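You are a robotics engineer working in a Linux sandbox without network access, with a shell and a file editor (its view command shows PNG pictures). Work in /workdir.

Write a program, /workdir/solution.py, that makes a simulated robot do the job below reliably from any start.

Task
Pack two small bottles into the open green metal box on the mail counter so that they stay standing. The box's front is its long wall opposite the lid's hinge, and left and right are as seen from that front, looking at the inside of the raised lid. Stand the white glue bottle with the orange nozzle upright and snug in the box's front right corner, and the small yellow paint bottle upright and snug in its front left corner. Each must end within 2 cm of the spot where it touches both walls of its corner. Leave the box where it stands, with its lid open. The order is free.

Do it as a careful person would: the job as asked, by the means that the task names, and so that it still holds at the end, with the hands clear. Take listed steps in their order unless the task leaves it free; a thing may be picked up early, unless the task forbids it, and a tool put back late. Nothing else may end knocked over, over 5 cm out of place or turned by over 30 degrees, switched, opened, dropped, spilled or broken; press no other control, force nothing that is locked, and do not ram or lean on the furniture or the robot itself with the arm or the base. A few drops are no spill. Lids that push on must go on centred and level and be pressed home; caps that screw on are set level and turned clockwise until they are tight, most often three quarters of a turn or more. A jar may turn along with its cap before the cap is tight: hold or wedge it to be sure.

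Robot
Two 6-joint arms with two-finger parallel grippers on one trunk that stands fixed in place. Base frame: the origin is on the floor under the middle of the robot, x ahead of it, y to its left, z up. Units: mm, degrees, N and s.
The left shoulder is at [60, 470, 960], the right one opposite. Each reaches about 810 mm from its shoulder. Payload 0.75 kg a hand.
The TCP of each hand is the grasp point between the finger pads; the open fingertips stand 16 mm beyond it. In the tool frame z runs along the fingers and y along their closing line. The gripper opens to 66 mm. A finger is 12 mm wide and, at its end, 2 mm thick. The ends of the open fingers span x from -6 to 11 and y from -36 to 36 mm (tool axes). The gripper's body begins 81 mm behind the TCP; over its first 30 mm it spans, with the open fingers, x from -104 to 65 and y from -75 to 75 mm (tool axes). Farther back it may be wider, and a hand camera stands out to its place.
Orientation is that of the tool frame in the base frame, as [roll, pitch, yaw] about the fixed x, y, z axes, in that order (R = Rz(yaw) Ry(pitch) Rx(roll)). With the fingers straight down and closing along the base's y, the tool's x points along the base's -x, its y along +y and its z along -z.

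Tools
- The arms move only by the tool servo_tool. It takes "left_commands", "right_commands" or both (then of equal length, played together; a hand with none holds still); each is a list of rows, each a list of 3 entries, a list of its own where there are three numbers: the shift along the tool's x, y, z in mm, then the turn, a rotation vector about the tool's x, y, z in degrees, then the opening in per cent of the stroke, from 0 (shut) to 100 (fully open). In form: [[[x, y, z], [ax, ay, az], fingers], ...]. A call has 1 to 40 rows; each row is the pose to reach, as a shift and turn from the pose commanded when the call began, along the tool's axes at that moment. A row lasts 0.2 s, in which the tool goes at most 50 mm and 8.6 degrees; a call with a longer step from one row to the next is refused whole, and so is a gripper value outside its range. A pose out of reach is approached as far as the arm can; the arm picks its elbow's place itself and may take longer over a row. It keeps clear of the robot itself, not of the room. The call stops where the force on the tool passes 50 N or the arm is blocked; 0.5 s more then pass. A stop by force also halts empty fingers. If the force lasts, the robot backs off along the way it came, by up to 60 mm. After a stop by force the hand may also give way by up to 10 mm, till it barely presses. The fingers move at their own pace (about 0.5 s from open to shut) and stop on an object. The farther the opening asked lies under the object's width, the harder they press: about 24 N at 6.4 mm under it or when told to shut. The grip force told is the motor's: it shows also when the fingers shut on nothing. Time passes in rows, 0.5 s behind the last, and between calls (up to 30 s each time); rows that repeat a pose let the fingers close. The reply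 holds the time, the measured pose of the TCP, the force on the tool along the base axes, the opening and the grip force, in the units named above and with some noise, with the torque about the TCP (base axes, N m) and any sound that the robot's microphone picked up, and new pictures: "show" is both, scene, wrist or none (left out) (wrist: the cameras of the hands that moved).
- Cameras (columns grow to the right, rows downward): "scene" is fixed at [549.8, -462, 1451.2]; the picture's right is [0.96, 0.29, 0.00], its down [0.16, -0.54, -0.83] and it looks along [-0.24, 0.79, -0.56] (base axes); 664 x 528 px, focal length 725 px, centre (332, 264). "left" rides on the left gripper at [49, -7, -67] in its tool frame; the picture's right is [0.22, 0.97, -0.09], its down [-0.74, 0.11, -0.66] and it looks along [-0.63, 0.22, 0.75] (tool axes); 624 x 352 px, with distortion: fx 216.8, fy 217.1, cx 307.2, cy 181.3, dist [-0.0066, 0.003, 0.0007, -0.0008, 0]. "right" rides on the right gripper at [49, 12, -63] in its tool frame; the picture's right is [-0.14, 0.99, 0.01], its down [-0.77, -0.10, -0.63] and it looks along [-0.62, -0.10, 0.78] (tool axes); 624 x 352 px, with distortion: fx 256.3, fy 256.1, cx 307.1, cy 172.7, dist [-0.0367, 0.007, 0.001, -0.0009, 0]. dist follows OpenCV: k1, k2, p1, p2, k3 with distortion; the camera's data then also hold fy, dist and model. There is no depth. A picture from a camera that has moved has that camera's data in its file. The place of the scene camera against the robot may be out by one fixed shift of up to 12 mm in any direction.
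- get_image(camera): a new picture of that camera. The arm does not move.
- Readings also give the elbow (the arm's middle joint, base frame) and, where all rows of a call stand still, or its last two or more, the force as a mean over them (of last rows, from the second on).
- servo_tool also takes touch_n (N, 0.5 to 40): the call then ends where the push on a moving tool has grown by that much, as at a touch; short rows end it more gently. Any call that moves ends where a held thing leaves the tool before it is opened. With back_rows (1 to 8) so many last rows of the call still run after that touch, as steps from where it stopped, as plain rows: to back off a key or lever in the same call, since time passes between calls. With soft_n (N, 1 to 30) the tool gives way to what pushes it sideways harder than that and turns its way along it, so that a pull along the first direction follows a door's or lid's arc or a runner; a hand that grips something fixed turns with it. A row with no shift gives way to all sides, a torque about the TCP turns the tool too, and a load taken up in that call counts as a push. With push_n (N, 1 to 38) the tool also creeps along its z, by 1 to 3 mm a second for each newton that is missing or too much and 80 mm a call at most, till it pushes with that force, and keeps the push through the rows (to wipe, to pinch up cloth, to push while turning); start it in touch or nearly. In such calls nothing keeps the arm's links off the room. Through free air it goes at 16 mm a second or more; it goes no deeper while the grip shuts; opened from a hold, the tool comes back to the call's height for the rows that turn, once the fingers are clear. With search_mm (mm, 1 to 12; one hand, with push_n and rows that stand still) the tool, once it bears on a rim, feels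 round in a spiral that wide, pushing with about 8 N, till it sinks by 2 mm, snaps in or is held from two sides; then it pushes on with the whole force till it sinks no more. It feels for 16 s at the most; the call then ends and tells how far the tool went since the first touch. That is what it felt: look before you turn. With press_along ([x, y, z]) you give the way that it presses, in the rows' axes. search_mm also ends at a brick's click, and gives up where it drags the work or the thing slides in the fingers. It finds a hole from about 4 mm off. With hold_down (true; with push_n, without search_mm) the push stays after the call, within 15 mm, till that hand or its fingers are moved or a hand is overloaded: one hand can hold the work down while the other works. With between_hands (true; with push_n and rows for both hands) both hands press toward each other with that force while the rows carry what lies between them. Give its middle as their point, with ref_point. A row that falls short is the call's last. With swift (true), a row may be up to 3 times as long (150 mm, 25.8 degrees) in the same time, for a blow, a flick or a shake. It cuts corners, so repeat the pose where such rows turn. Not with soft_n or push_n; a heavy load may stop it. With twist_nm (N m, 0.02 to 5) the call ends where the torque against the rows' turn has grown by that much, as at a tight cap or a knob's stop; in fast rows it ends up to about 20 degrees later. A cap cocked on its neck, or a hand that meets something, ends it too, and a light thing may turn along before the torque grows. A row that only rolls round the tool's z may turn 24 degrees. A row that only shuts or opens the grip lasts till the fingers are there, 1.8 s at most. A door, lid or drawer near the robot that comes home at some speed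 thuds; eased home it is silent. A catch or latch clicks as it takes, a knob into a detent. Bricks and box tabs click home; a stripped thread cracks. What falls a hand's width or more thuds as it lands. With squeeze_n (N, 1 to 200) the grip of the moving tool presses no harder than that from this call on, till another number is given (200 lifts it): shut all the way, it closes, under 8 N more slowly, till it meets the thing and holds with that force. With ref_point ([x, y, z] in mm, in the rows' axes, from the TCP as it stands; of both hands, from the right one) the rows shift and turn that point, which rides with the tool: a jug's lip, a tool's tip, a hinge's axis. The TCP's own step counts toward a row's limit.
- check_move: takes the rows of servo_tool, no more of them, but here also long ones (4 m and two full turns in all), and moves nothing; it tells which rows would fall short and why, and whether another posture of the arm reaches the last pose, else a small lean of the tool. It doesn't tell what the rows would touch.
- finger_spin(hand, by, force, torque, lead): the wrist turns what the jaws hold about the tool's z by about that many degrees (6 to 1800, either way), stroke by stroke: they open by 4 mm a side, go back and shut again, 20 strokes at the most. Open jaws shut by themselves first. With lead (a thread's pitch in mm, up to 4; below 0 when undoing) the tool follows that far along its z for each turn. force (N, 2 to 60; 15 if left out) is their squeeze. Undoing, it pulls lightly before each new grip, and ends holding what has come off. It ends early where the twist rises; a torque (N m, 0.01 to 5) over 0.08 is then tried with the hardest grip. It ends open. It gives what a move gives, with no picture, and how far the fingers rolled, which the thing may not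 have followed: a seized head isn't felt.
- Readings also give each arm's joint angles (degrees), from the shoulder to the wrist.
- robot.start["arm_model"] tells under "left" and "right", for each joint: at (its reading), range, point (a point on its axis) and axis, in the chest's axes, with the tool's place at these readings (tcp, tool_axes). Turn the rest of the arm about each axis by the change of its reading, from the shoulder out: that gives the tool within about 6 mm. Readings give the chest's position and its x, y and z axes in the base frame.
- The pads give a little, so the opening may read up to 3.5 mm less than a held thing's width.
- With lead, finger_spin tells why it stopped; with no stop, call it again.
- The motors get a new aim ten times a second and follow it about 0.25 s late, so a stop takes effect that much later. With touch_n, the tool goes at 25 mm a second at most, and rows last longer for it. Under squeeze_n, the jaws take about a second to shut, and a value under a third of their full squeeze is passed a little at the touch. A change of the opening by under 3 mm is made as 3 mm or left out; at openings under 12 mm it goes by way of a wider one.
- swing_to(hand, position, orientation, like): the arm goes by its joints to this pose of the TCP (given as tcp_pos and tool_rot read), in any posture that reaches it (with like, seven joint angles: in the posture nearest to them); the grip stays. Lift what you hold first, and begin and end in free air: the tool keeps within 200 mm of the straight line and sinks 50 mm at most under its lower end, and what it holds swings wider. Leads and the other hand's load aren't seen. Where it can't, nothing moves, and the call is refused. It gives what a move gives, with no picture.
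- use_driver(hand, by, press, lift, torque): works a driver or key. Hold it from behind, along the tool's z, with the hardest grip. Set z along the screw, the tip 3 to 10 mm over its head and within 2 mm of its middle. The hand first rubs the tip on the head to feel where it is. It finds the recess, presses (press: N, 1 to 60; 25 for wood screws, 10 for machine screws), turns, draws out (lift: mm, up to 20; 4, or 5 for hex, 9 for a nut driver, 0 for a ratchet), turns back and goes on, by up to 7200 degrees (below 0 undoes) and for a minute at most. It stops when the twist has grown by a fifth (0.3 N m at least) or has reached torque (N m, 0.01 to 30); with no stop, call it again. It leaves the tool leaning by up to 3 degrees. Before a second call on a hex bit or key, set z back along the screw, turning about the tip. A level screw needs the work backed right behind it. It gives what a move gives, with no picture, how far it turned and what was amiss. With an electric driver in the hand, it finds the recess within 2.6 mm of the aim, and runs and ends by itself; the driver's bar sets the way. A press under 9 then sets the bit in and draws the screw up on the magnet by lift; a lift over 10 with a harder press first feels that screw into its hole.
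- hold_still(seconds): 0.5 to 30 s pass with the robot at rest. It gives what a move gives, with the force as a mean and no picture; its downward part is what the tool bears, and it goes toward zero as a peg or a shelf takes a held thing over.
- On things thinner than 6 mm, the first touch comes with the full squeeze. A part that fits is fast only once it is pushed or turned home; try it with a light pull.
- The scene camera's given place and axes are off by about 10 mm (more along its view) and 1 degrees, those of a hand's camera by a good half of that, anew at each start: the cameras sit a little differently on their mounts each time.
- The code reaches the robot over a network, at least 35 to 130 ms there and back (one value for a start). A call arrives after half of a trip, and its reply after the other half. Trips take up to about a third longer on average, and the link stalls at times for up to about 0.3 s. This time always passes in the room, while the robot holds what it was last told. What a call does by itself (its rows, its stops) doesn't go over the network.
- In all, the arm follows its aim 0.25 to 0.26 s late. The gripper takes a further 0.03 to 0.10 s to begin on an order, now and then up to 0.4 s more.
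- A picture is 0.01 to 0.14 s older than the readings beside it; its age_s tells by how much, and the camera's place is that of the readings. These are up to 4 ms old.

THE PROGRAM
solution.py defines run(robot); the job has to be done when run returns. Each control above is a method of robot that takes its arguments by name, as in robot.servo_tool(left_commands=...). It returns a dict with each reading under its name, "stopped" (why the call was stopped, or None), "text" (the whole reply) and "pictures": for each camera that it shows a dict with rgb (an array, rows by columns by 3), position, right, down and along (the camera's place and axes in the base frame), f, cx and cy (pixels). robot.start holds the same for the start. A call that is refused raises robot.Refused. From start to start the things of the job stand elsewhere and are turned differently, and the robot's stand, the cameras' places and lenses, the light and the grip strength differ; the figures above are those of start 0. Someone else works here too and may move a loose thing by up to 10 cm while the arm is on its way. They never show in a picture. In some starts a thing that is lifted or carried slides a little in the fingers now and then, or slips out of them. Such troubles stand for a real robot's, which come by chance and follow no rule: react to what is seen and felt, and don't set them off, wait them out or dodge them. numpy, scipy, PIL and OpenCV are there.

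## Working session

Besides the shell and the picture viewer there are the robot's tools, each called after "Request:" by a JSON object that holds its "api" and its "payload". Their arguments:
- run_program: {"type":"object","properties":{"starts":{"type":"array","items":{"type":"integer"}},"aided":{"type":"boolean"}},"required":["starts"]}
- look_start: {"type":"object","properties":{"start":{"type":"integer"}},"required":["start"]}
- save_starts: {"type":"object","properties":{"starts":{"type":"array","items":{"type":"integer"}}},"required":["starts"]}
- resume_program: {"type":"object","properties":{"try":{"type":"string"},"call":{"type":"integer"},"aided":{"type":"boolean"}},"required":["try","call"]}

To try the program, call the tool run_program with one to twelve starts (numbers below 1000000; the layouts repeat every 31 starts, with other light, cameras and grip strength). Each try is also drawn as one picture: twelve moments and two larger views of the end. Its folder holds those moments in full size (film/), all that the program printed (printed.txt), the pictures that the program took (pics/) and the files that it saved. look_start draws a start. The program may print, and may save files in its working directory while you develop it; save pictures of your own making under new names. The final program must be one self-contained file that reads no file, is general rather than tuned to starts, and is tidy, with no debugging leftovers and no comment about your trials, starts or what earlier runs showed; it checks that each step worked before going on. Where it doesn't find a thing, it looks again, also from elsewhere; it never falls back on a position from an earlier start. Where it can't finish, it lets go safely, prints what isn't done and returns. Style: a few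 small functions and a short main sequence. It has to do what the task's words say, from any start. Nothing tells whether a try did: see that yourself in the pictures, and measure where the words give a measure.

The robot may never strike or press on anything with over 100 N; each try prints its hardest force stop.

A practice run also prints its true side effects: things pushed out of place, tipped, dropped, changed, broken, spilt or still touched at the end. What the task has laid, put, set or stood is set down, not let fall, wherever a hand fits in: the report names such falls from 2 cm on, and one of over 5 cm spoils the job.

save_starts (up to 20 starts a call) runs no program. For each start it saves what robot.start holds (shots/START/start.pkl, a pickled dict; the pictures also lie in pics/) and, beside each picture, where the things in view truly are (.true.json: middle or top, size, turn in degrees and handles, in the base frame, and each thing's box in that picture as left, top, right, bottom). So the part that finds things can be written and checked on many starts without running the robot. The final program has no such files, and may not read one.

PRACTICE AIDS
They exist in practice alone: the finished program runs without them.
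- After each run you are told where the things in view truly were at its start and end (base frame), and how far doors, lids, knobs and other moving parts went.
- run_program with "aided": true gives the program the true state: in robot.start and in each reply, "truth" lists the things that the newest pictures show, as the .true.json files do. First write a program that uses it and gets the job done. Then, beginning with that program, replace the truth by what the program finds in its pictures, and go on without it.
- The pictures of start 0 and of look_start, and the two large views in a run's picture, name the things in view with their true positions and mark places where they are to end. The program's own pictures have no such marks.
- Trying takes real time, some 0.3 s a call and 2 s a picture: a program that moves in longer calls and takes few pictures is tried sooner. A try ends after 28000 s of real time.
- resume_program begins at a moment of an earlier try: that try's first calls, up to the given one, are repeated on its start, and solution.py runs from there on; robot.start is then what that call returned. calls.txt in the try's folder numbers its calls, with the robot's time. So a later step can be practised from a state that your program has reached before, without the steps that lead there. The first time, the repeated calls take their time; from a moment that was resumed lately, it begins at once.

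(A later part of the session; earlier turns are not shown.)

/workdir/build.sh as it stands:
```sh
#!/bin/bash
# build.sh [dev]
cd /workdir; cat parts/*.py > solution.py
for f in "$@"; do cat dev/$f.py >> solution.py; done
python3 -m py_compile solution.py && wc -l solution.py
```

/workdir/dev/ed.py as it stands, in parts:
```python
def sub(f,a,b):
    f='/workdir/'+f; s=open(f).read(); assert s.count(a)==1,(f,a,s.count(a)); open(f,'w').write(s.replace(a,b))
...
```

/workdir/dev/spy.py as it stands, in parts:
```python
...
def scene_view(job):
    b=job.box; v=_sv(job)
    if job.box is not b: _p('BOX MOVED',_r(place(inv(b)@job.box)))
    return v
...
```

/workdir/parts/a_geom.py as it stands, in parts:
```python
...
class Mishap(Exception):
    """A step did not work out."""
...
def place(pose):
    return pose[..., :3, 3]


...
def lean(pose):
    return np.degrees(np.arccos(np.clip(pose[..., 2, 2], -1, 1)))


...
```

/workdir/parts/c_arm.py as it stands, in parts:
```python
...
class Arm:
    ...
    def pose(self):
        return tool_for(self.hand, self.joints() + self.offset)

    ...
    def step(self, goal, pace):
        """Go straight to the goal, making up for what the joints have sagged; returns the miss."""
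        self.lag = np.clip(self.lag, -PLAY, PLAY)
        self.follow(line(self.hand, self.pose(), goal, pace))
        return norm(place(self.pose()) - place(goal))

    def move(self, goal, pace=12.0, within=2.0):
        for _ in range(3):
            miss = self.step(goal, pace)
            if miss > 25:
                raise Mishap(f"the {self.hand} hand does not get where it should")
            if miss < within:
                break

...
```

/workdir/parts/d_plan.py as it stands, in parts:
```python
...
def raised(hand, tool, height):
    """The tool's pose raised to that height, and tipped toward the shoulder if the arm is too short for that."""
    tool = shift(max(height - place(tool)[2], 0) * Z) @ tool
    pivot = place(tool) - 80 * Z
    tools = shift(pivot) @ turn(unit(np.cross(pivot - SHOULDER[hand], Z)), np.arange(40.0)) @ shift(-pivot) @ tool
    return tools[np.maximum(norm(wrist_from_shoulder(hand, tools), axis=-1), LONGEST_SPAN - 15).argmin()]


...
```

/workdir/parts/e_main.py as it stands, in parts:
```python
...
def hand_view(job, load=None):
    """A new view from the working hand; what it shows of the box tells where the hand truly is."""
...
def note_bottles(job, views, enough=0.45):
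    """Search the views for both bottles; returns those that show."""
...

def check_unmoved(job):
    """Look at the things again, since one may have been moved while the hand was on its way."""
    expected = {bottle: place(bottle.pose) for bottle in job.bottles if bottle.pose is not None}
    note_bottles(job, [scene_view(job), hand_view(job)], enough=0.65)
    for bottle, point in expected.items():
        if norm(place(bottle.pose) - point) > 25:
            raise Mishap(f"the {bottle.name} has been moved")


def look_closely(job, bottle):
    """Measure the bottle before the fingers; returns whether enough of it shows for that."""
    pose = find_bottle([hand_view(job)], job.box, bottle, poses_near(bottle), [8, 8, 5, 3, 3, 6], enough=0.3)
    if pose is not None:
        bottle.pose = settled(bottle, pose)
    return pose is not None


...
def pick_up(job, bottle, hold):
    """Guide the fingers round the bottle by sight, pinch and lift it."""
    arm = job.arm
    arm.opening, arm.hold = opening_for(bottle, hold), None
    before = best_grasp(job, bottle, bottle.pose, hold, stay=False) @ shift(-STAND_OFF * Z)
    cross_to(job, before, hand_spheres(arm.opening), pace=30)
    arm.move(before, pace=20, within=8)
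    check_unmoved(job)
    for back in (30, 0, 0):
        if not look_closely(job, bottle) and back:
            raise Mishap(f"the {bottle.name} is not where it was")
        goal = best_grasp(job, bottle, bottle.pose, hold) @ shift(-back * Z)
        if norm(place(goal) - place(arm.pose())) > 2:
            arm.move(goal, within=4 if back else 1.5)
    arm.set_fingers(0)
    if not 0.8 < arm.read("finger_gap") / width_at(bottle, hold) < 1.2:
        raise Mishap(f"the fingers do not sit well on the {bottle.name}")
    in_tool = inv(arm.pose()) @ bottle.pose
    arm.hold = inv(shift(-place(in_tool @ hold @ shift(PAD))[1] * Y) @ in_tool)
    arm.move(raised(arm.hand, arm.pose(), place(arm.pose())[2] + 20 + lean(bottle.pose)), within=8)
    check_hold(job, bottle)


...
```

```bash
cd /workdir && cat parts/a_geom.py parts/b_vision.py
```

```text
"""Stand the paint and the glue bottle in the front corners of the open green box.

Lengths are in mm, angles in degrees, and poses are 4 x 4 matrices in the base frame.
The box's frame lies under its middle, with x toward the hinge and y to the left.
A bottle's frame lies in the middle of its base, with z along its axis.
"""
from contextlib import suppress
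from dataclasses import dataclass, field
from itertools import product

import cv2
import numpy as np
from numpy.linalg import inv, norm
from scipy.ndimage import gaussian_filter, map_coordinates
from scipy.spatial.transform import Rotation

X, Y, Z = np.eye(3)


class Mishap(Exception):
    """A step did not work out."""


# ---------------------------------------------------------------- geometry

def shift(offset):
    offset = np.asarray(offset, float)
    pose = np.tile(np.eye(4), offset.shape[:-1] + (1, 1))
    pose[..., :3, 3] = offset
    return pose


def turn(axis, angle=1.0):
    vectors = np.multiply.outer(angle, axis)
    pose = shift(0 * vectors)
    rotations = Rotation.from_rotvec(vectors.reshape(-1, 3), degrees=True)
    pose[..., :3, :3] = rotations.as_matrix().reshape(vectors.shape + (3,))
    return pose


def place(pose):
    return pose[..., :3, 3]


def rotation_vector(pose):
    return Rotation.from_matrix(pose[..., :3, :3]).as_rotvec(degrees=True)


def apply(pose, points):
    return points @ np.swapaxes(pose[..., :3, :3], -1, -2) + place(pose)[..., None, :]


def unit(vectors):
    return vectors / (norm(vectors, axis=-1, keepdims=True) + 1e-9)


def grid(*axes):
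    return np.array(list(product(*axes)), float)


def lean(pose):
    return np.degrees(np.arccos(np.clip(pose[..., 2, 2], -1, 1)))


RING = turn(Z, np.arange(0, 360, 15.0))[:, :3, 0]


# ---------------------------------------------------------------- the box and the bottles

HALF_DEPTH, HALF_WIDTH, RIM, WALL, FLOOR = 85.0, 120.0, 70.0, 2.5, 2.5
LID_THICKNESS, LID_HALF_WIDTH, LID_LENGTH = 6.5, 121.5, 172.5
LID = shift([HALF_DEPTH + 4, 0, RIM + 3]) @ turn(Y, 15)
UPRIGHT = 14.0      # a free bottle that seems to lean by less than this stands on its base


@dataclass(eq=False)
class Bottle:
    name: str
    side: int       # +1 goes to the left corner, -1 to the right one
    colour: str     # the colour that tells it apart
    mark: float     # the height at which that colour shows best
    grips: list     # heights at which it can be pinched, the best first
    profile: list   # (height, radius, colour from there up)
    pose: np.ndarray = None
    packed: bool = False
    slipped: bool = False       # it last left the fingers without being set down
    failed: list = field(default_factory=list)      # (arm, hold) of the tries that did not get it up

    def radius(self, height=0.0):
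        return np.interp(height, *zip(*[row[:2] for row in self.profile]))

    @property
    def height(self):
        return self.profile[-1][0]

    def contains(self, radius, height):
        return (radius < self.radius(height) - 1) & (height > 0) & (height < self.height)

    def bands(self):
        """The surface in rings of even width: height, radius, normal (outward, upward) and colour of each."""
        corners = [(0, 0, self.profile[0][2]), *self.profile, (self.height, 0, None)]
        rings = []
        for (*low, colour), (*high, _) in zip(corners, corners[1:]):
            rise, widening = unit(np.subtract(high, low))
            count = max(round(norm(np.subtract(high, low)) / 7), 1)
            rings += [(*middle, rise, -widening, colour) for middle in np.linspace(low, high, 2 * count + 1)[1::2]]
        return map(np.array, zip(*rings))


def the_bottles():
    paint = Bottle("paint bottle", side=+1, colour="yellow", mark=70.0, grips=[89.5, 56, 22], profile=[
        (0, 17.5, "yellow"), (17.5, 17.5, "white"), (60.8, 17.5, "yellow"), (69.7, 17.3, "yellow"),
        (81.4, 11.7, "white"), (98, 11.7, "white")])
    glue = Bottle("glue bottle", side=-1, colour="orange", mark=108.0, grips=[108, 66, 25], profile=[
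        (0, 26.0, "white"), (85, 26.0, "white"), (100, 11.7, "orange"), (113.8, 11.7, "orange"),
        (118.3, 5.8, "orange"), (140, 2.9, "orange")])
    return [paint, glue]


def corner_spot(bottle, gap):
    """The bottle's pose in the box's frame when it stands in its corner, that far from both walls."""
    inset = WALL + bottle.radius() + gap
    return shift([inset - HALF_DEPTH, bottle.side * (HALF_WIDTH - inset), FLOOR])


def distance_to_box(box, points):
    """How far points lie from the box's walls and lid."""
    x, y, z = np.moveaxis(apply(inv(box), points), -1, 0)
    across = abs(np.maximum(abs(x) - HALF_DEPTH, abs(y) - HALF_WIDTH) + WALL / 2)
    walls = np.hypot(across, np.maximum(z - RIM + WALL / 2, 0)) - WALL / 2
    lid_size = np.array([LID_THICKNESS, LID_HALF_WIDTH, LID_LENGTH / 2])
    beyond = abs(apply(inv(box @ LID), points) - lid_size * Z) - lid_size
    return np.minimum(walls, norm(np.maximum(beyond, 0), axis=-1))


def distance_to_bottle(bottle, points):
    x, y, z = np.moveaxis(apply(inv(bottle.pose), points), -1, 0)
    along = np.clip(z, 0, bottle.height)
    return np.hypot(np.maximum(np.hypot(x, y) - bottle.radius(along), 0), z - along)


# ---------------------------------------------------------------- vision

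def ramp(values, zero, one):
    return np.clip((values - zero) / (one - zero), 0, 1)


def sample(image, pixels, outside=0.0):
    return map_coordinates(image, [pixels[..., 1], pixels[..., 0]], order=1, cval=outside)


def colour_maps(rgb):
    """How well each pixel fits each colour (0 to 1), once the picture's cast is taken out."""
    red, green, blue = np.moveaxis(np.log(rgb + 8), -1, 0)
    redness, yellowness, light = red - green, green - blue, rgb.mean(axis=-1)
    for reach in (0.3, 0.2, 0.12):
        grey = (np.hypot(redness, yellowness) < reach) & (light > 50) & (rgb.max(axis=-1) < 250)
        if grey.sum() > 500:
            redness -= np.median(redness[grey])
            yellowness -= np.median(yellowness[grey])
    chroma, hue = np.hypot(redness, yellowness), np.degrees(np.arctan2(yellowness, redness))
    return {
        "green": ramp(0.3 * np.minimum(yellowness, 0.35) - redness, 0.05, 0.16)
        * ramp(yellowness, -0.06, 0.04) * ramp(yellowness, 0.8, 0.6),
        "orange": ramp(redness - 0.2 * np.minimum(yellowness, 0.5), 0.33, 0.48) * ramp(yellowness, -0.15, -0.05),
        "yellow": ramp(yellowness, 0.35, 0.6) * ramp(hue, 65, 73) * ramp(hue, 110, 100),
        "wood": ramp(chroma, 0.15, 0.28) * ramp(hue, 15, 25) * ramp(hue, 92, 84),
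        "white": ramp(chroma, 0.48, 0.25) * ramp(light, 45, 80),
        "dark": np.maximum(ramp(light, 100, 60) * ramp(chroma, 0.45, 0.25), ramp(light, 40, 25)),
    }


class View:
    """A picture with its camera's lens and pose, its colours and its edges."""

    def __init__(self, picture):
        self.lens = picture
        self.pose = shift(picture["position"])
        axes = np.transpose([picture["right"], picture["down"], picture["along"]])
        self.pose[:3, :3] = Rotation.from_matrix(axes).as_matrix()
        rgb = cv2.GaussianBlur(np.float32(picture["rgb"]), (0, 0), 0.7)
        down, right = np.gradient(rgb, axis=(0, 1))
        self.colours = colour_maps(rgb)
        self.slope = 2 * np.sqrt((right**2 + down**2).sum(axis=-1))
        self.grain = gaussian_filter(((right + 1j * down)**2).sum(axis=-1), 1.0)    # twice an edge's angle
        self.clear = np.ones_like(self.slope)

    def pixels(self, points):
        """Where points of the camera's frame show in the picture."""
        lens = self.lens
        k1, k2, p1, p2, _ = lens.get("dist", np.zeros(5))
        x, y = np.moveaxis(points[..., :2] / np.maximum(points[..., 2:], 1), -1, 0)
        square = np.minimum(x * x + y * y, 3)
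        scale = 1 + k1 * square + k2 * square**2
        u = x * scale + 2 * p1 * x * y + p2 * (square + 2 * x * x)
        v = y * scale + 2 * p2 * x * y + p1 * (square + 2 * y * y)
        return np.stack([lens["f"] * u + lens["cx"], lens.get("fy", lens["f"]) * v + lens["cy"]], axis=-1)

    def shows(self, colour, points, unseen=0.0):
        return sample(self.colours[colour], self.pixels(apply(inv(self.pose), points)), unseen)

    def outline(self, corners):
        """Points round a convex part (camera frame), and their outward normals in the picture."""
        flat = corners[:, :2] / np.maximum(corners[:, 2:], 1)
        hull = corners[cv2.convexHull(np.float32(flat), returnPoints=False)[:, 0]]
        hull = np.r_[hull, hull[:1]]
        run = np.r_[0, np.cumsum(norm(np.diff(hull, axis=0), axis=1))]
        at = np.linspace(0, run[-1], int(np.clip(run[-1] / 2, 40, 200)), endpoint=False)
        points, ahead = (np.transpose([np.interp(at + step, run, axis) for axis in hull.T]) for step in (0, 0.01))
        along = unit(self.pixels(ahead) - self.pixels(points))
        return points, np.c_[along[:, 1], -along[:, 0]]

    def cover(self, model, pose):
        """Take no edges from where this model shows."""
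        for corners, _ in model:
            points, _ = self.outline(apply(inv(self.pose) @ pose, corners))
            cv2.fillPoly(self.clear, [np.int32(self.pixels(points))], 0)


# A model is a list of convex parts: (corners, colour).
BOX_MODEL = [
    (grid([-HALF_DEPTH, HALF_DEPTH], [-HALF_WIDTH, HALF_WIDTH], [0, RIM]), "green"),
    (apply(LID, grid([0, LID_THICKNESS], [-LID_HALF_WIDTH, LID_HALF_WIDTH], [0, LID_LENGTH])), "green")]


def fingers_model(gap, length):
    tip = np.array([(-1, 0, 15.3), (-1, 2, 15.3), (8.6, 0, 16), (8.6, 2, 16)])
    flare = np.array([(-0.333, 0.084, -1), (-0.333, 0.084, -1), (0.229, 0.148, -1), (0.229, 0.348, -1)])
    finger = np.r_[tip, tip + length * flare] + gap / 2 * Y
    return [(finger * [1, side, 1], "dark") for side in (-1, 1)]


def bottle_model(bottle):
    return [(np.r_[low[1] * RING + low[0] * Z, high[1] * RING + high[0] * Z], low[2])
            for low, high in zip(bottle.profile, bottle.profile[1:])]


def match_edges(view, model, pose, reach, hidden):
    """Pair the model's outline points with the nearby pixels at which their colour ends."""
    to_camera, found = inv(view.pose) @ pose, []
    steps = np.arange(-reach - 3, reach + 4)
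    for corners, colour in model:
        points, normals = view.outline(apply(to_camera, corners))
        lines = view.pixels(points)[:, None] + steps[:, None] * normals[:, None]
        fits, slope, grain, clear = (sample(image, lines)
                                     for image in (view.colours[colour], view.slope, view.grain, view.clear))
        ends = (fits[:, :-6] + fits[:, 1:-5] - fits[:, 5:-1] - fits[:, 6:]) / 2 * clear[:, :-6] * clear[:, 6:]
        askew = abs(np.angle(grain * (normals @ [[1], [-1j]])**2, deg=True)) / 2
        sharp = ramp(askew, 21, 13) * np.sqrt(slope) * (1 - 0.3 * abs(steps) / reach)
        score = ramp(ends, 0.3, 0.6) * sharp[:, 3:-3]
        row, best = np.arange(len(points)), score.argmax(axis=1) + 3
        before, peak, after = (slope[row, best + step] for step in (-1, 0, 1))
        fine = np.clip((after - before) / np.maximum(4 * peak - 2 * before - 2 * after, 1e-3), -1, 1)
        keep = score.max(axis=1) > 1.5
        if hidden:
            keep &= ~hidden(view, apply(view.pose, points), pose)
        found.append(np.c_[apply(inv(to_camera), points), lines[row, best] + fine[:, None] * normals, normals][keep])
    return np.split(np.concatenate(found), [3, 5], axis=1)


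def fit(views, model, pose_for, spread, reaches, hidden=None, start=0.0):
    """Lay a model on the edges in the views, looking for them within fewer and fewer pixels.

    pose_for(values) gives the model's pose, and spread how far from zero each value is likely to be.
    Returns the fit's merit (about how many edge points agree) and the best values.
    """
    def misses(scaled):
        pose = pose_for(scaled * spread)
        return np.concatenate([((view.pixels(apply(inv(view.pose) @ pose, points)) - pixels) * normals).sum(axis=1)
                               for view, (points, pixels, normals) in zip(views, matches)])

    scaled, each = start + np.zeros(len(spread)), np.eye(len(spread))
    for reach in reaches:
        matches = [match_edges(view, model, pose_for(scaled * spread), reach, hidden) for view in views]
        for width in reach * np.array([0.6, 0.35, 0.2]):
            miss = misses(scaled)
            slopes = np.array([misses(scaled + 1e-3 * step) - miss for step in each]) / 1e-3
            weighted = slopes * 0.2 / (1 + (miss / width)**2)**2
            scaled -= np.linalg.solve(weighted @ slopes.T + each, weighted @ miss + scaled)
    return (abs(misses(scaled)) < 1.2).sum() - scaled @ scaled, scaled * spread


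def refine(views, model, guess, spread, reaches, hidden=None):
    """Fit the model by shifting it and turning it about its middle; returns the merit and the pose."""
    middle = apply(guess, np.concatenate([corners for corners, _ in model])).mean(axis=0)

    def pose_for(values):
        return shift(middle + values[:3]) @ turn(values[3:]) @ shift(-middle) @ guess

    merit, values = fit(views, model, pose_for, spread, reaches, hidden)
    return merit, pose_for(values)


def best_of(results, enough):
    """Of (merit, thing) pairs, the best thing; None if its merit is not enough."""
    return max([(enough, None), *results], key=lambda result: result[0])[1]


def distinct_best(poses, scores, apart, count):
    """The best-scoring poses, no two of them alike."""
    marks, chosen = apply(poses, 100 * np.eye(3)), []
    while len(chosen) < count and scores.max(initial=0) > 0:
        chosen.append(scores.argmax())
        scores = scores * (norm(marks - marks[chosen[-1]], axis=-1).max(axis=-1) > apart)
    return poses[chosen]


def box_guesses(view, height):
    """Poses of the box, over all that the arms can reach, that cover the most green in the view."""
    face = grid(np.linspace(-1, 1, 5), np.linspace(-1, 1, 7), [0]) * [HALF_DEPTH - 4, HALF_WIDTH - 4, 0]
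    surface = np.r_[face + 4 * Z, face + (RIM - 4) * Z, apply(LID, face[:, ::-1] + LID_LENGTH / 2 * Z)]
    places = grid(np.arange(330, 820, 12), np.arange(-450, 600, 12), [height])
    places = places[view.shows("green", places[:, None] + surface[::4]).mean(axis=1) > 0.2]
    poses = (shift(places)[:, None] @ turn(Z, np.arange(-30, 31, 5.0))).reshape(-1, 4, 4)
    points = apply(poses, surface)
    cover = (view.shows("green", points, unseen=0.5) - 0.45) / norm(points - place(view.pose), axis=-1)**2
    return distinct_best(poses, cover.sum(axis=1), apart=22, count=16)


def find_box(view, guesses, spread, enough=70):
    return best_of((refine([view], BOX_MODEL, guess, spread, (16, 12, 8, 5, 3, 3)) for guess in guesses), enough)


def find_tool(view, tool, gap):
    """The tool's pose as its open fingers show it in the hand's own view; or None."""
    guesses = tool @ shift(grid([-10, -5, 0, 5, 10], [-7, 0, 7], [-4, 4]))
    return best_of((refine([view], fingers_model(gap, 36), guess, [8, 8, 8, 0.4, 0.4, 0.4], (14, 8, 5, 3, 3))
                    for guess in guesses), enough=36)


def behind_box(view, box, points):
    """Which points the box's walls or lid hide from the camera."""
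    hidden = np.zeros(points.shape[:-1], bool)
    sheets = [(LID, LID_HALF_WIDTH, LID_LENGTH)]
    for angle, out, half in ((0, HALF_DEPTH, HALF_WIDTH), (90, HALF_WIDTH, HALF_DEPTH)):
        sheets += [(turn(Z, angle) @ shift(side * out * X), half, RIM) for side in (-1, 1)]
    for sheet, half, height in sheets:
        eye, there = place(inv(box @ sheet) @ view.pose), apply(inv(box @ sheet), points)
        crossing = there + (eye - there) * there[..., :1] / (there[..., :1] - eye[0] + 1e-9)
        hidden |= ((there[..., 0] * eye[0] < 0) & (abs(crossing[..., 1]) < half)
                   & (crossing[..., 2] > 0) & (crossing[..., 2] < height))
    return hidden


def likeness(view, box, bottle, poses):
    """How much the view looks as if the bottle had each pose: up to about 1, and 0 where it can't tell."""
    heights, radii, facing_out, facing_up, colours = bottle.bands()
    middles, axis = apply(poses, np.outer(heights, Z)), poses[:, None, :3, 2]
    sight = unit(place(view.pose) - middles)
    side, steepness = unit(np.cross(axis, sight)), (axis * sight).sum(axis=-1)
    front, flatness = np.cross(side, axis), np.sqrt(1 - steepness**2)
    area = radii * np.maximum(facing_out * flatness + facing_up * steepness, 0)
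    for way in (15, 40):    # seen from below, the body hides the top
        area *= ~bottle.contains(radii + way * flatness, heights + way * steepness)
    on = np.array([middles + radii[:, None] * (u * side + v * front) for u, v in ((-0.7, 0.7), (0, 1), (0.7, 0.7))])
    off = np.array([middles + u * (1.1 * bottle.radius(heights)[:, None] + 3) * side for u in (-1, 1)])
    score = 0
    for colour, weight in ((bottle.colour, 1.1), ("white", 0.7)):
        which = colours == colour
        points = on[:, :, which]
        fits, beside = view.shows(colour, points), view.shows(colour, off[:, :, which]).mean(axis=0)
        seen = ~behind_box(view, box, points) * np.maximum(1 - view.shows("dark", points, unseen=1), fits)
        gain = (seen * (fits * (1 - 0.6 * beside) - 0.4)).mean(axis=0)
        score += weight * (gain * area[:, which]).sum(axis=1) / radii[which].sum()
    return score


def find_bottle(views, box, bottle, poses, spread, enough):
    """The bottle's pose, fitted from its last one and the likeliest of those given; None if it isn't seen."""
    def score(candidates):
        return sum(likeness(view, box, bottle, candidates) for view in views)

    def hidden(view, points, pose):
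        sight = points + unit(place(view.pose) - points) * np.array([4, 10, 20, 35])[:, None, None]
        x, y, z = np.moveaxis(apply(inv(pose), sight), -1, 0)
        return bottle.contains(np.hypot(x, y), z).any(axis=0) | behind_box(view, box, points - 3 * Z)

    def fitted(guess):
        scale = max(view.lens["f"] / norm(place(guess) - place(view.pose)) for view in views)
        reaches = [max(2, round(scale * length)) for length in (6, 4, 3, 2, 1.5)]
        merit, pose = refine(views, bottle_model(bottle), guess, spread, reaches, hidden)
        return score(pose[None])[0] + merit / 200 - 0.2 * (lean(pose) > UPRIGHT), pose

    scores = np.concatenate([score(some) for some in np.array_split(poses, len(poses) // 2000 + 1)])
    guesses = [guess for kind in (lean(poses) <= UPRIGHT, lean(poses) > UPRIGHT)
               for guess in distinct_best(poses, scores * kind, apart=12, count=4)]
    return best_of(map(fitted, guesses + [bottle.pose] * (bottle.pose is not None)), enough)


def poses_on_counter(views, box, bottle):
    """Poses, standing, lying or leaning on the box, that put the bottle's colour where it shows."""
    marks = apply(box, grid(np.arange(-130, 200, 5), np.arange(-560, 260, 5), [1]))
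    heights, poses = np.linspace(bottle.radius(), bottle.height, 12), []
    for angle in (0, 25, 40, 55, 70, 90):
        rise = bottle.mark * np.cos(np.radians(angle)) + bottle.radius() * np.sin(np.radians(angle))
        patches = marks[:, None] + rise * Z + 0.9 * bottle.radius(bottle.mark) * RING[::3]
        points = marks[sum(view.shows(bottle.colour, patches).mean(axis=1) for view in views) > 0.3] + rise * Z
        turns = turn(Z, np.arange(0, 360, 12.0 if angle else 360)) @ turn(Y, angle) @ shift(-bottle.mark * Z)
        some = (shift(points)[:, None] @ turns).reshape(-1, 4, 4)
        room = (distance_to_box(box, apply(some, np.outer(heights, Z))) - bottle.radius(heights)).min(axis=1)
        poses.append(some[(room > -12) & ((room < 6) | (angle in (0, 90)))])
    return np.concatenate(poses)


def poses_near(bottle):
    steps = np.arange(-24, 25, 4)
    return shift(grid(steps, steps, steps[3:-3])) @ bottle.pose


def poses_in_fingers(bottle, pads):
    """Poses to which a held bottle may have slid or swung."""
    slides = shift(grid(np.arange(-15, 22, 3), [0], np.arange(-15, 22, 3)))
    return pads @ (slides[:, None] @ turn(Y, np.arange(-90, 91, 10.0))).reshape(-1, 4, 4) @ inv(pads) @ bottle.pose
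```

```bash
cd /workdir && cp -r parts old/parts4 && cat dev/ed.py && cat > dev/z.py <<'EOF'
from ed import *
A,B,C,D,M=['parts/'+x+'.py' for x in ('a_geom','b_vision','c_arm','d_plan','e_main')]
sub(M,'''    """Look at the things again, since one may have been moved while the hand was on its way."""
    expected = {bottle: place(bottle.pose) for bottle in job.bottles if bottle.pose is not None}
    note_bottles(job, [scene_view(job), hand_view(job)], enough=0.65)
    for bottle, point in expected.items():
        if norm(place(bottle.pose) - point) > 25:
            raise Mishap(f"the {bottle.name} has been moved")
''','''    """Look again, since a thing may have been moved while the hand was on its way; returns the bottles that show."""
    expected = {bottle: place(bottle.pose) for bottle in job.bottles if bottle.pose is not None}
    found = note_bottles(job, [scene_view(job), hand_view(job)], enough=0.65)
    for bottle, point in expected.items():
        if norm(place(bottle.pose) - point) > 25:
            raise Mishap(f"the {bottle.name} has been moved")
    return found
''')
sub(M,'''    check_unmoved(job)
    for back in (30, 0, 0):
        if not look_closely(job, bottle) and back:
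            raise Mishap(f"the {bottle.name} is not where it was")
''','''    seen = bottle in check_unmoved(job)
    for back in (30, 0, 0):
        seen |= look_closely(job, bottle)
        if not seen:
            raise Mishap(f"the {bottle.name} is not where it was")
''')
sub(M,'''    arm.move(raised(arm.hand, arm.pose(), place(arm.pose())[2] + 20 + lean(bottle.pose)), within=8)
''','''    arm.step(raised(arm.hand, arm.pose(), place(arm.pose())[2] + 20 + lean(bottle.pose)), pace=12)
''')
EOF
cd dev && python3 z.py; cd .. && ./build.sh spy; cat dev/spy.py; cat dev/summ.py dev/miss.py
```

```text
def sub(f,a,b):
    f='/workdir/'+f; s=open(f).read(); assert s.count(a)==1,(f,a,s.count(a)); open(f,'w').write(s.replace(a,b))
def between(f,a,b,new):
    f='/workdir/'+f; s=open(f).read(); i=s.index(a); j=s.index(b,i+1) if b else len(s); open(f,'w').write(s[:i]+new+s[j:])
1132 solution.py


# ---- dev logging
import pickle, traceback, time
_L=[]; _T={}; _out=[]; _S=[]; _state={}
def _p(*a): _out.append(f"{_state.get('clock',0):6.1f} c{_state.get('n',0)} "+' '.join(str(x) for x in a))
def _r(v,d=0): return '['+' '.join(f'{x:.{d}f}' for x in np.ravel(v))+']'
class _Spy:
    def __init__(s,r): s.r=r; s.start=r.start; s.Refused=r.Refused; s.note(r.start)
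    def note(s,x):
        _state['seen']=[t['name'] for t in x.get('truth',[])]
        for t in x.get('truth',[]): _T[t['name']]=t
        if 'clock' in x: _state['clock']=x['clock']
    def __getattr__(s,n):
        def f(**k):
            _state['n']=_state.get('n',0)+1
            x=getattr(s.r,n)(**k); s.note(x)
            if x.get('stopped'): _p('STOP',x['stopped'])
            for l in x['text'].split('\n'):
                if 'sound' in l.lower() or 'heard' in l.lower(): _p('SOUND',l[:120])
            return x
        return f
_TN={'paint bottle':'acrylic paint bottle','glue bottle':'glue bottle'}
def _wrap(name,after):
    f=globals()[name]
    def g(*a,**k):
        try: r=f(*a,**k)
        except Mishap as m:
            if not getattr(m,'told',0): _p('MISHAP in',name,m); m.told=1
            raise
        after(r,*a,**k); return r
    globals()[name]=g
_bo=best_of
def best_of(results,enough):
    r=list(results); _S.append(max([x[0] for x in r],default=0)); return _bo(r,enough)
def _pic(v):
    if not hasattr(v,'kept'): v.kept={**v.lens,'rgb':cv2.imencode('.png',v.lens['rgb'])[1]}
    return v.kept
def _fb(r,views,box,b,poses,spread,enough):
    _L.append(dict(n=_state['n'],views=[(_pic(v),v.pose) for v in views],box=box,name=b.name,pose=r,before=b.pose,spread=spread,score=_S[-1],truth=dict(_T),tool=_state['job'].arm.pose(),gap=_state['job'].arm.read('finger_gap')))
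    if r is None: return _p('   see',b.name[:5],'NONE',f'{_S[-1]:.2f}',len(views))
    e=''
    if _TN[b.name] in _T and 'cash box inside' in _T:
        t=_T['cash box inside']; B=shift(np.array(t['top'])-FLOOR*Z)@turn(Z,t['yaw']+90)
        e='err'+_r(place(B@inv(box)@r@shift(b.height/2*Z))-_T[_TN[b.name]]['centre'])+f"tilt{_T[_TN[b.name]]['tilt']}"
    _p('   see',b.name[:5],_r(place(inv(box)@r)),f'L{lean(r):.0f} {_S[-1]:.2f}',len(views),e)
_wrap('find_bottle',_fb)
def _hs(h): return f'pad{_r(place(h@shift(PAD)))} tilt{180-lean(h):.0f}'
_wrap('plan_transfer',lambda r,job,b,*a:_p('PLAN',b.name,r[0].hand,_hs(r[1]),'to',_r(place(r[2][0]))))
_wrap('check_hold',lambda r,job,*a:_p('  hold',_hs(job.arm.hold),'gap',job.arm.read('finger_gap'),'off',_r(job.arm.offset,1)))
_wrap('align_arm',lambda r,job,*a:_p('align',job.arm.hand,_r(job.arm.offset,1),'box',_r(place(job.box)),_r(rotation_vector(job.box)[2:],1),f'n{_S[-1]:.0f} fingers{_S[-2]:.0f}'))
_wrap('corner_miss',lambda r,job,b:_p('miss',b.name,f'{r:.1f}'))
for _n in ('pick_up','carry','locate','look_closely','survey','best_grasp','route'): _wrap(_n,lambda *a,**k:0)
_sv=scene_view
def scene_view(job):
    b=job.box; v=_sv(job)
    if job.box is not b: _p('BOX MOVED',_r(place(inv(b)@job.box)))
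    return v
_st=Arm.step
def _step(s,goal,pace):
    m=_st(s,goal,pace)
    if m>10: _p('    step',pace,_r(place(s.pose())-place(goal)),'F',_r(s.read('contact_force')))
    return m
Arm.step=_step
_lw=Arm.lower; _fo=Arm.follow
def _follow(s,path):
    z=place(s.pose())[2]; _fo(s,path)
    if 'low' in _state: _state['low'].append(f"{z-place(s.pose())[2]:.1f}/{s.read('contact_force')[2]:.0f}N"+_xy(s))
def _xy(s): return '' if s.hold is None else _r(place(inv(_state['job'].box)@s.pose()@inv(s.hold))).replace(' ',',')
def _lower(s):
    _state['low']=['/'+_xy(s)]
    try: _lw(s)
    finally: _p('  lower',*_state.pop('low'))
Arm.lower=_lower; Arm.follow=_follow
_sf=Arm.set_fingers
def _set(s,o): _sf(s,o); _p('  fingers',round(o),'gap',s.read('finger_gap'),'at',_r(place(inv(_state['job'].box)@s.pose()@shift(PAD))),'q',_r(s.joints()))
Arm.set_fingers=_set
_ji=Job.__init__
def _init(s,r): _ji(s,r); _state['job']=s
Job.__init__=_init
_run=run
def run(robot):
    try: _run(_Spy(robot))
    except Exception: _p(traceback.format_exc()); print('EXC',traceback.format_exc()[-300:])
    _p('end cpu',round(time.process_time()))
    open('out.txt','w').write('\n'.join(_out)+'\n'); pickle.dump(_L,open('log.pkl','wb'))
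import sys,glob,re
for d in sorted(glob.glob(f'/workdir/runs/{sys.argv[1]}_*'),key=lambda d:int(d.split('start')[1])):
    try: L=open(d+'/out.txt').read().split('\n')
    except: print(d,'no out'); continue
    print('==',d.split('/')[-1],L[-2].strip())
    o=[]
    for l in L:
        w=l.split(None,2)
        if len(w)<3: continue
        t=w[2]
        if t.startswith('PLAN'): o.append('\n  '+w[1]+' '+t[5:].replace(' bottle','').replace('pad[0 0 ','h['))
        elif t.startswith('hold'):
            h=re.match(r'hold pad(\[.*?\]) tilt(\S+)',t); x=h[1]+h[2]
            if not o or o[-1]!=x: o.append(x)
        elif t.startswith('miss'):
            v=float(t.split()[-1])
            if v<60: o.append(f'm{t[5]}{v:.0f}')
        elif t.startswith('lower'): o.append('low:'+','.join(x.split('/')[0] for x in t.split()[1:]))
        elif t.startswith(('MISHAP','STOP','SOUND','BOX','Trace')) or 'NONE' in t: o.append('<<'+w[1]+' '+t[:70]+'>>')
    print(' '.join(o).lstrip('\n'))
import sys,numpy as np
# lines: start gx gy  bx by yaw  px py
for l in sys.stdin:
    w=l.split()
    if not w: continue
    gx,gy,bx,by,yaw,px,py=map(float,w[1:]); a=np.radians(yaw+90); R=np.array([[np.cos(a),np.sin(a)],[-np.sin(a),np.cos(a)]])
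    g=R@[gx-bx,gy-by]; p=R@[px-bx,py-by]
    print(w[0],'glue',g.round(),'miss %.0f'%np.linalg.norm(g-[-57.5,-92.5]),'| paint',p.round(),'miss %.0f'%np.linalg.norm(p-[-65,100]))
```

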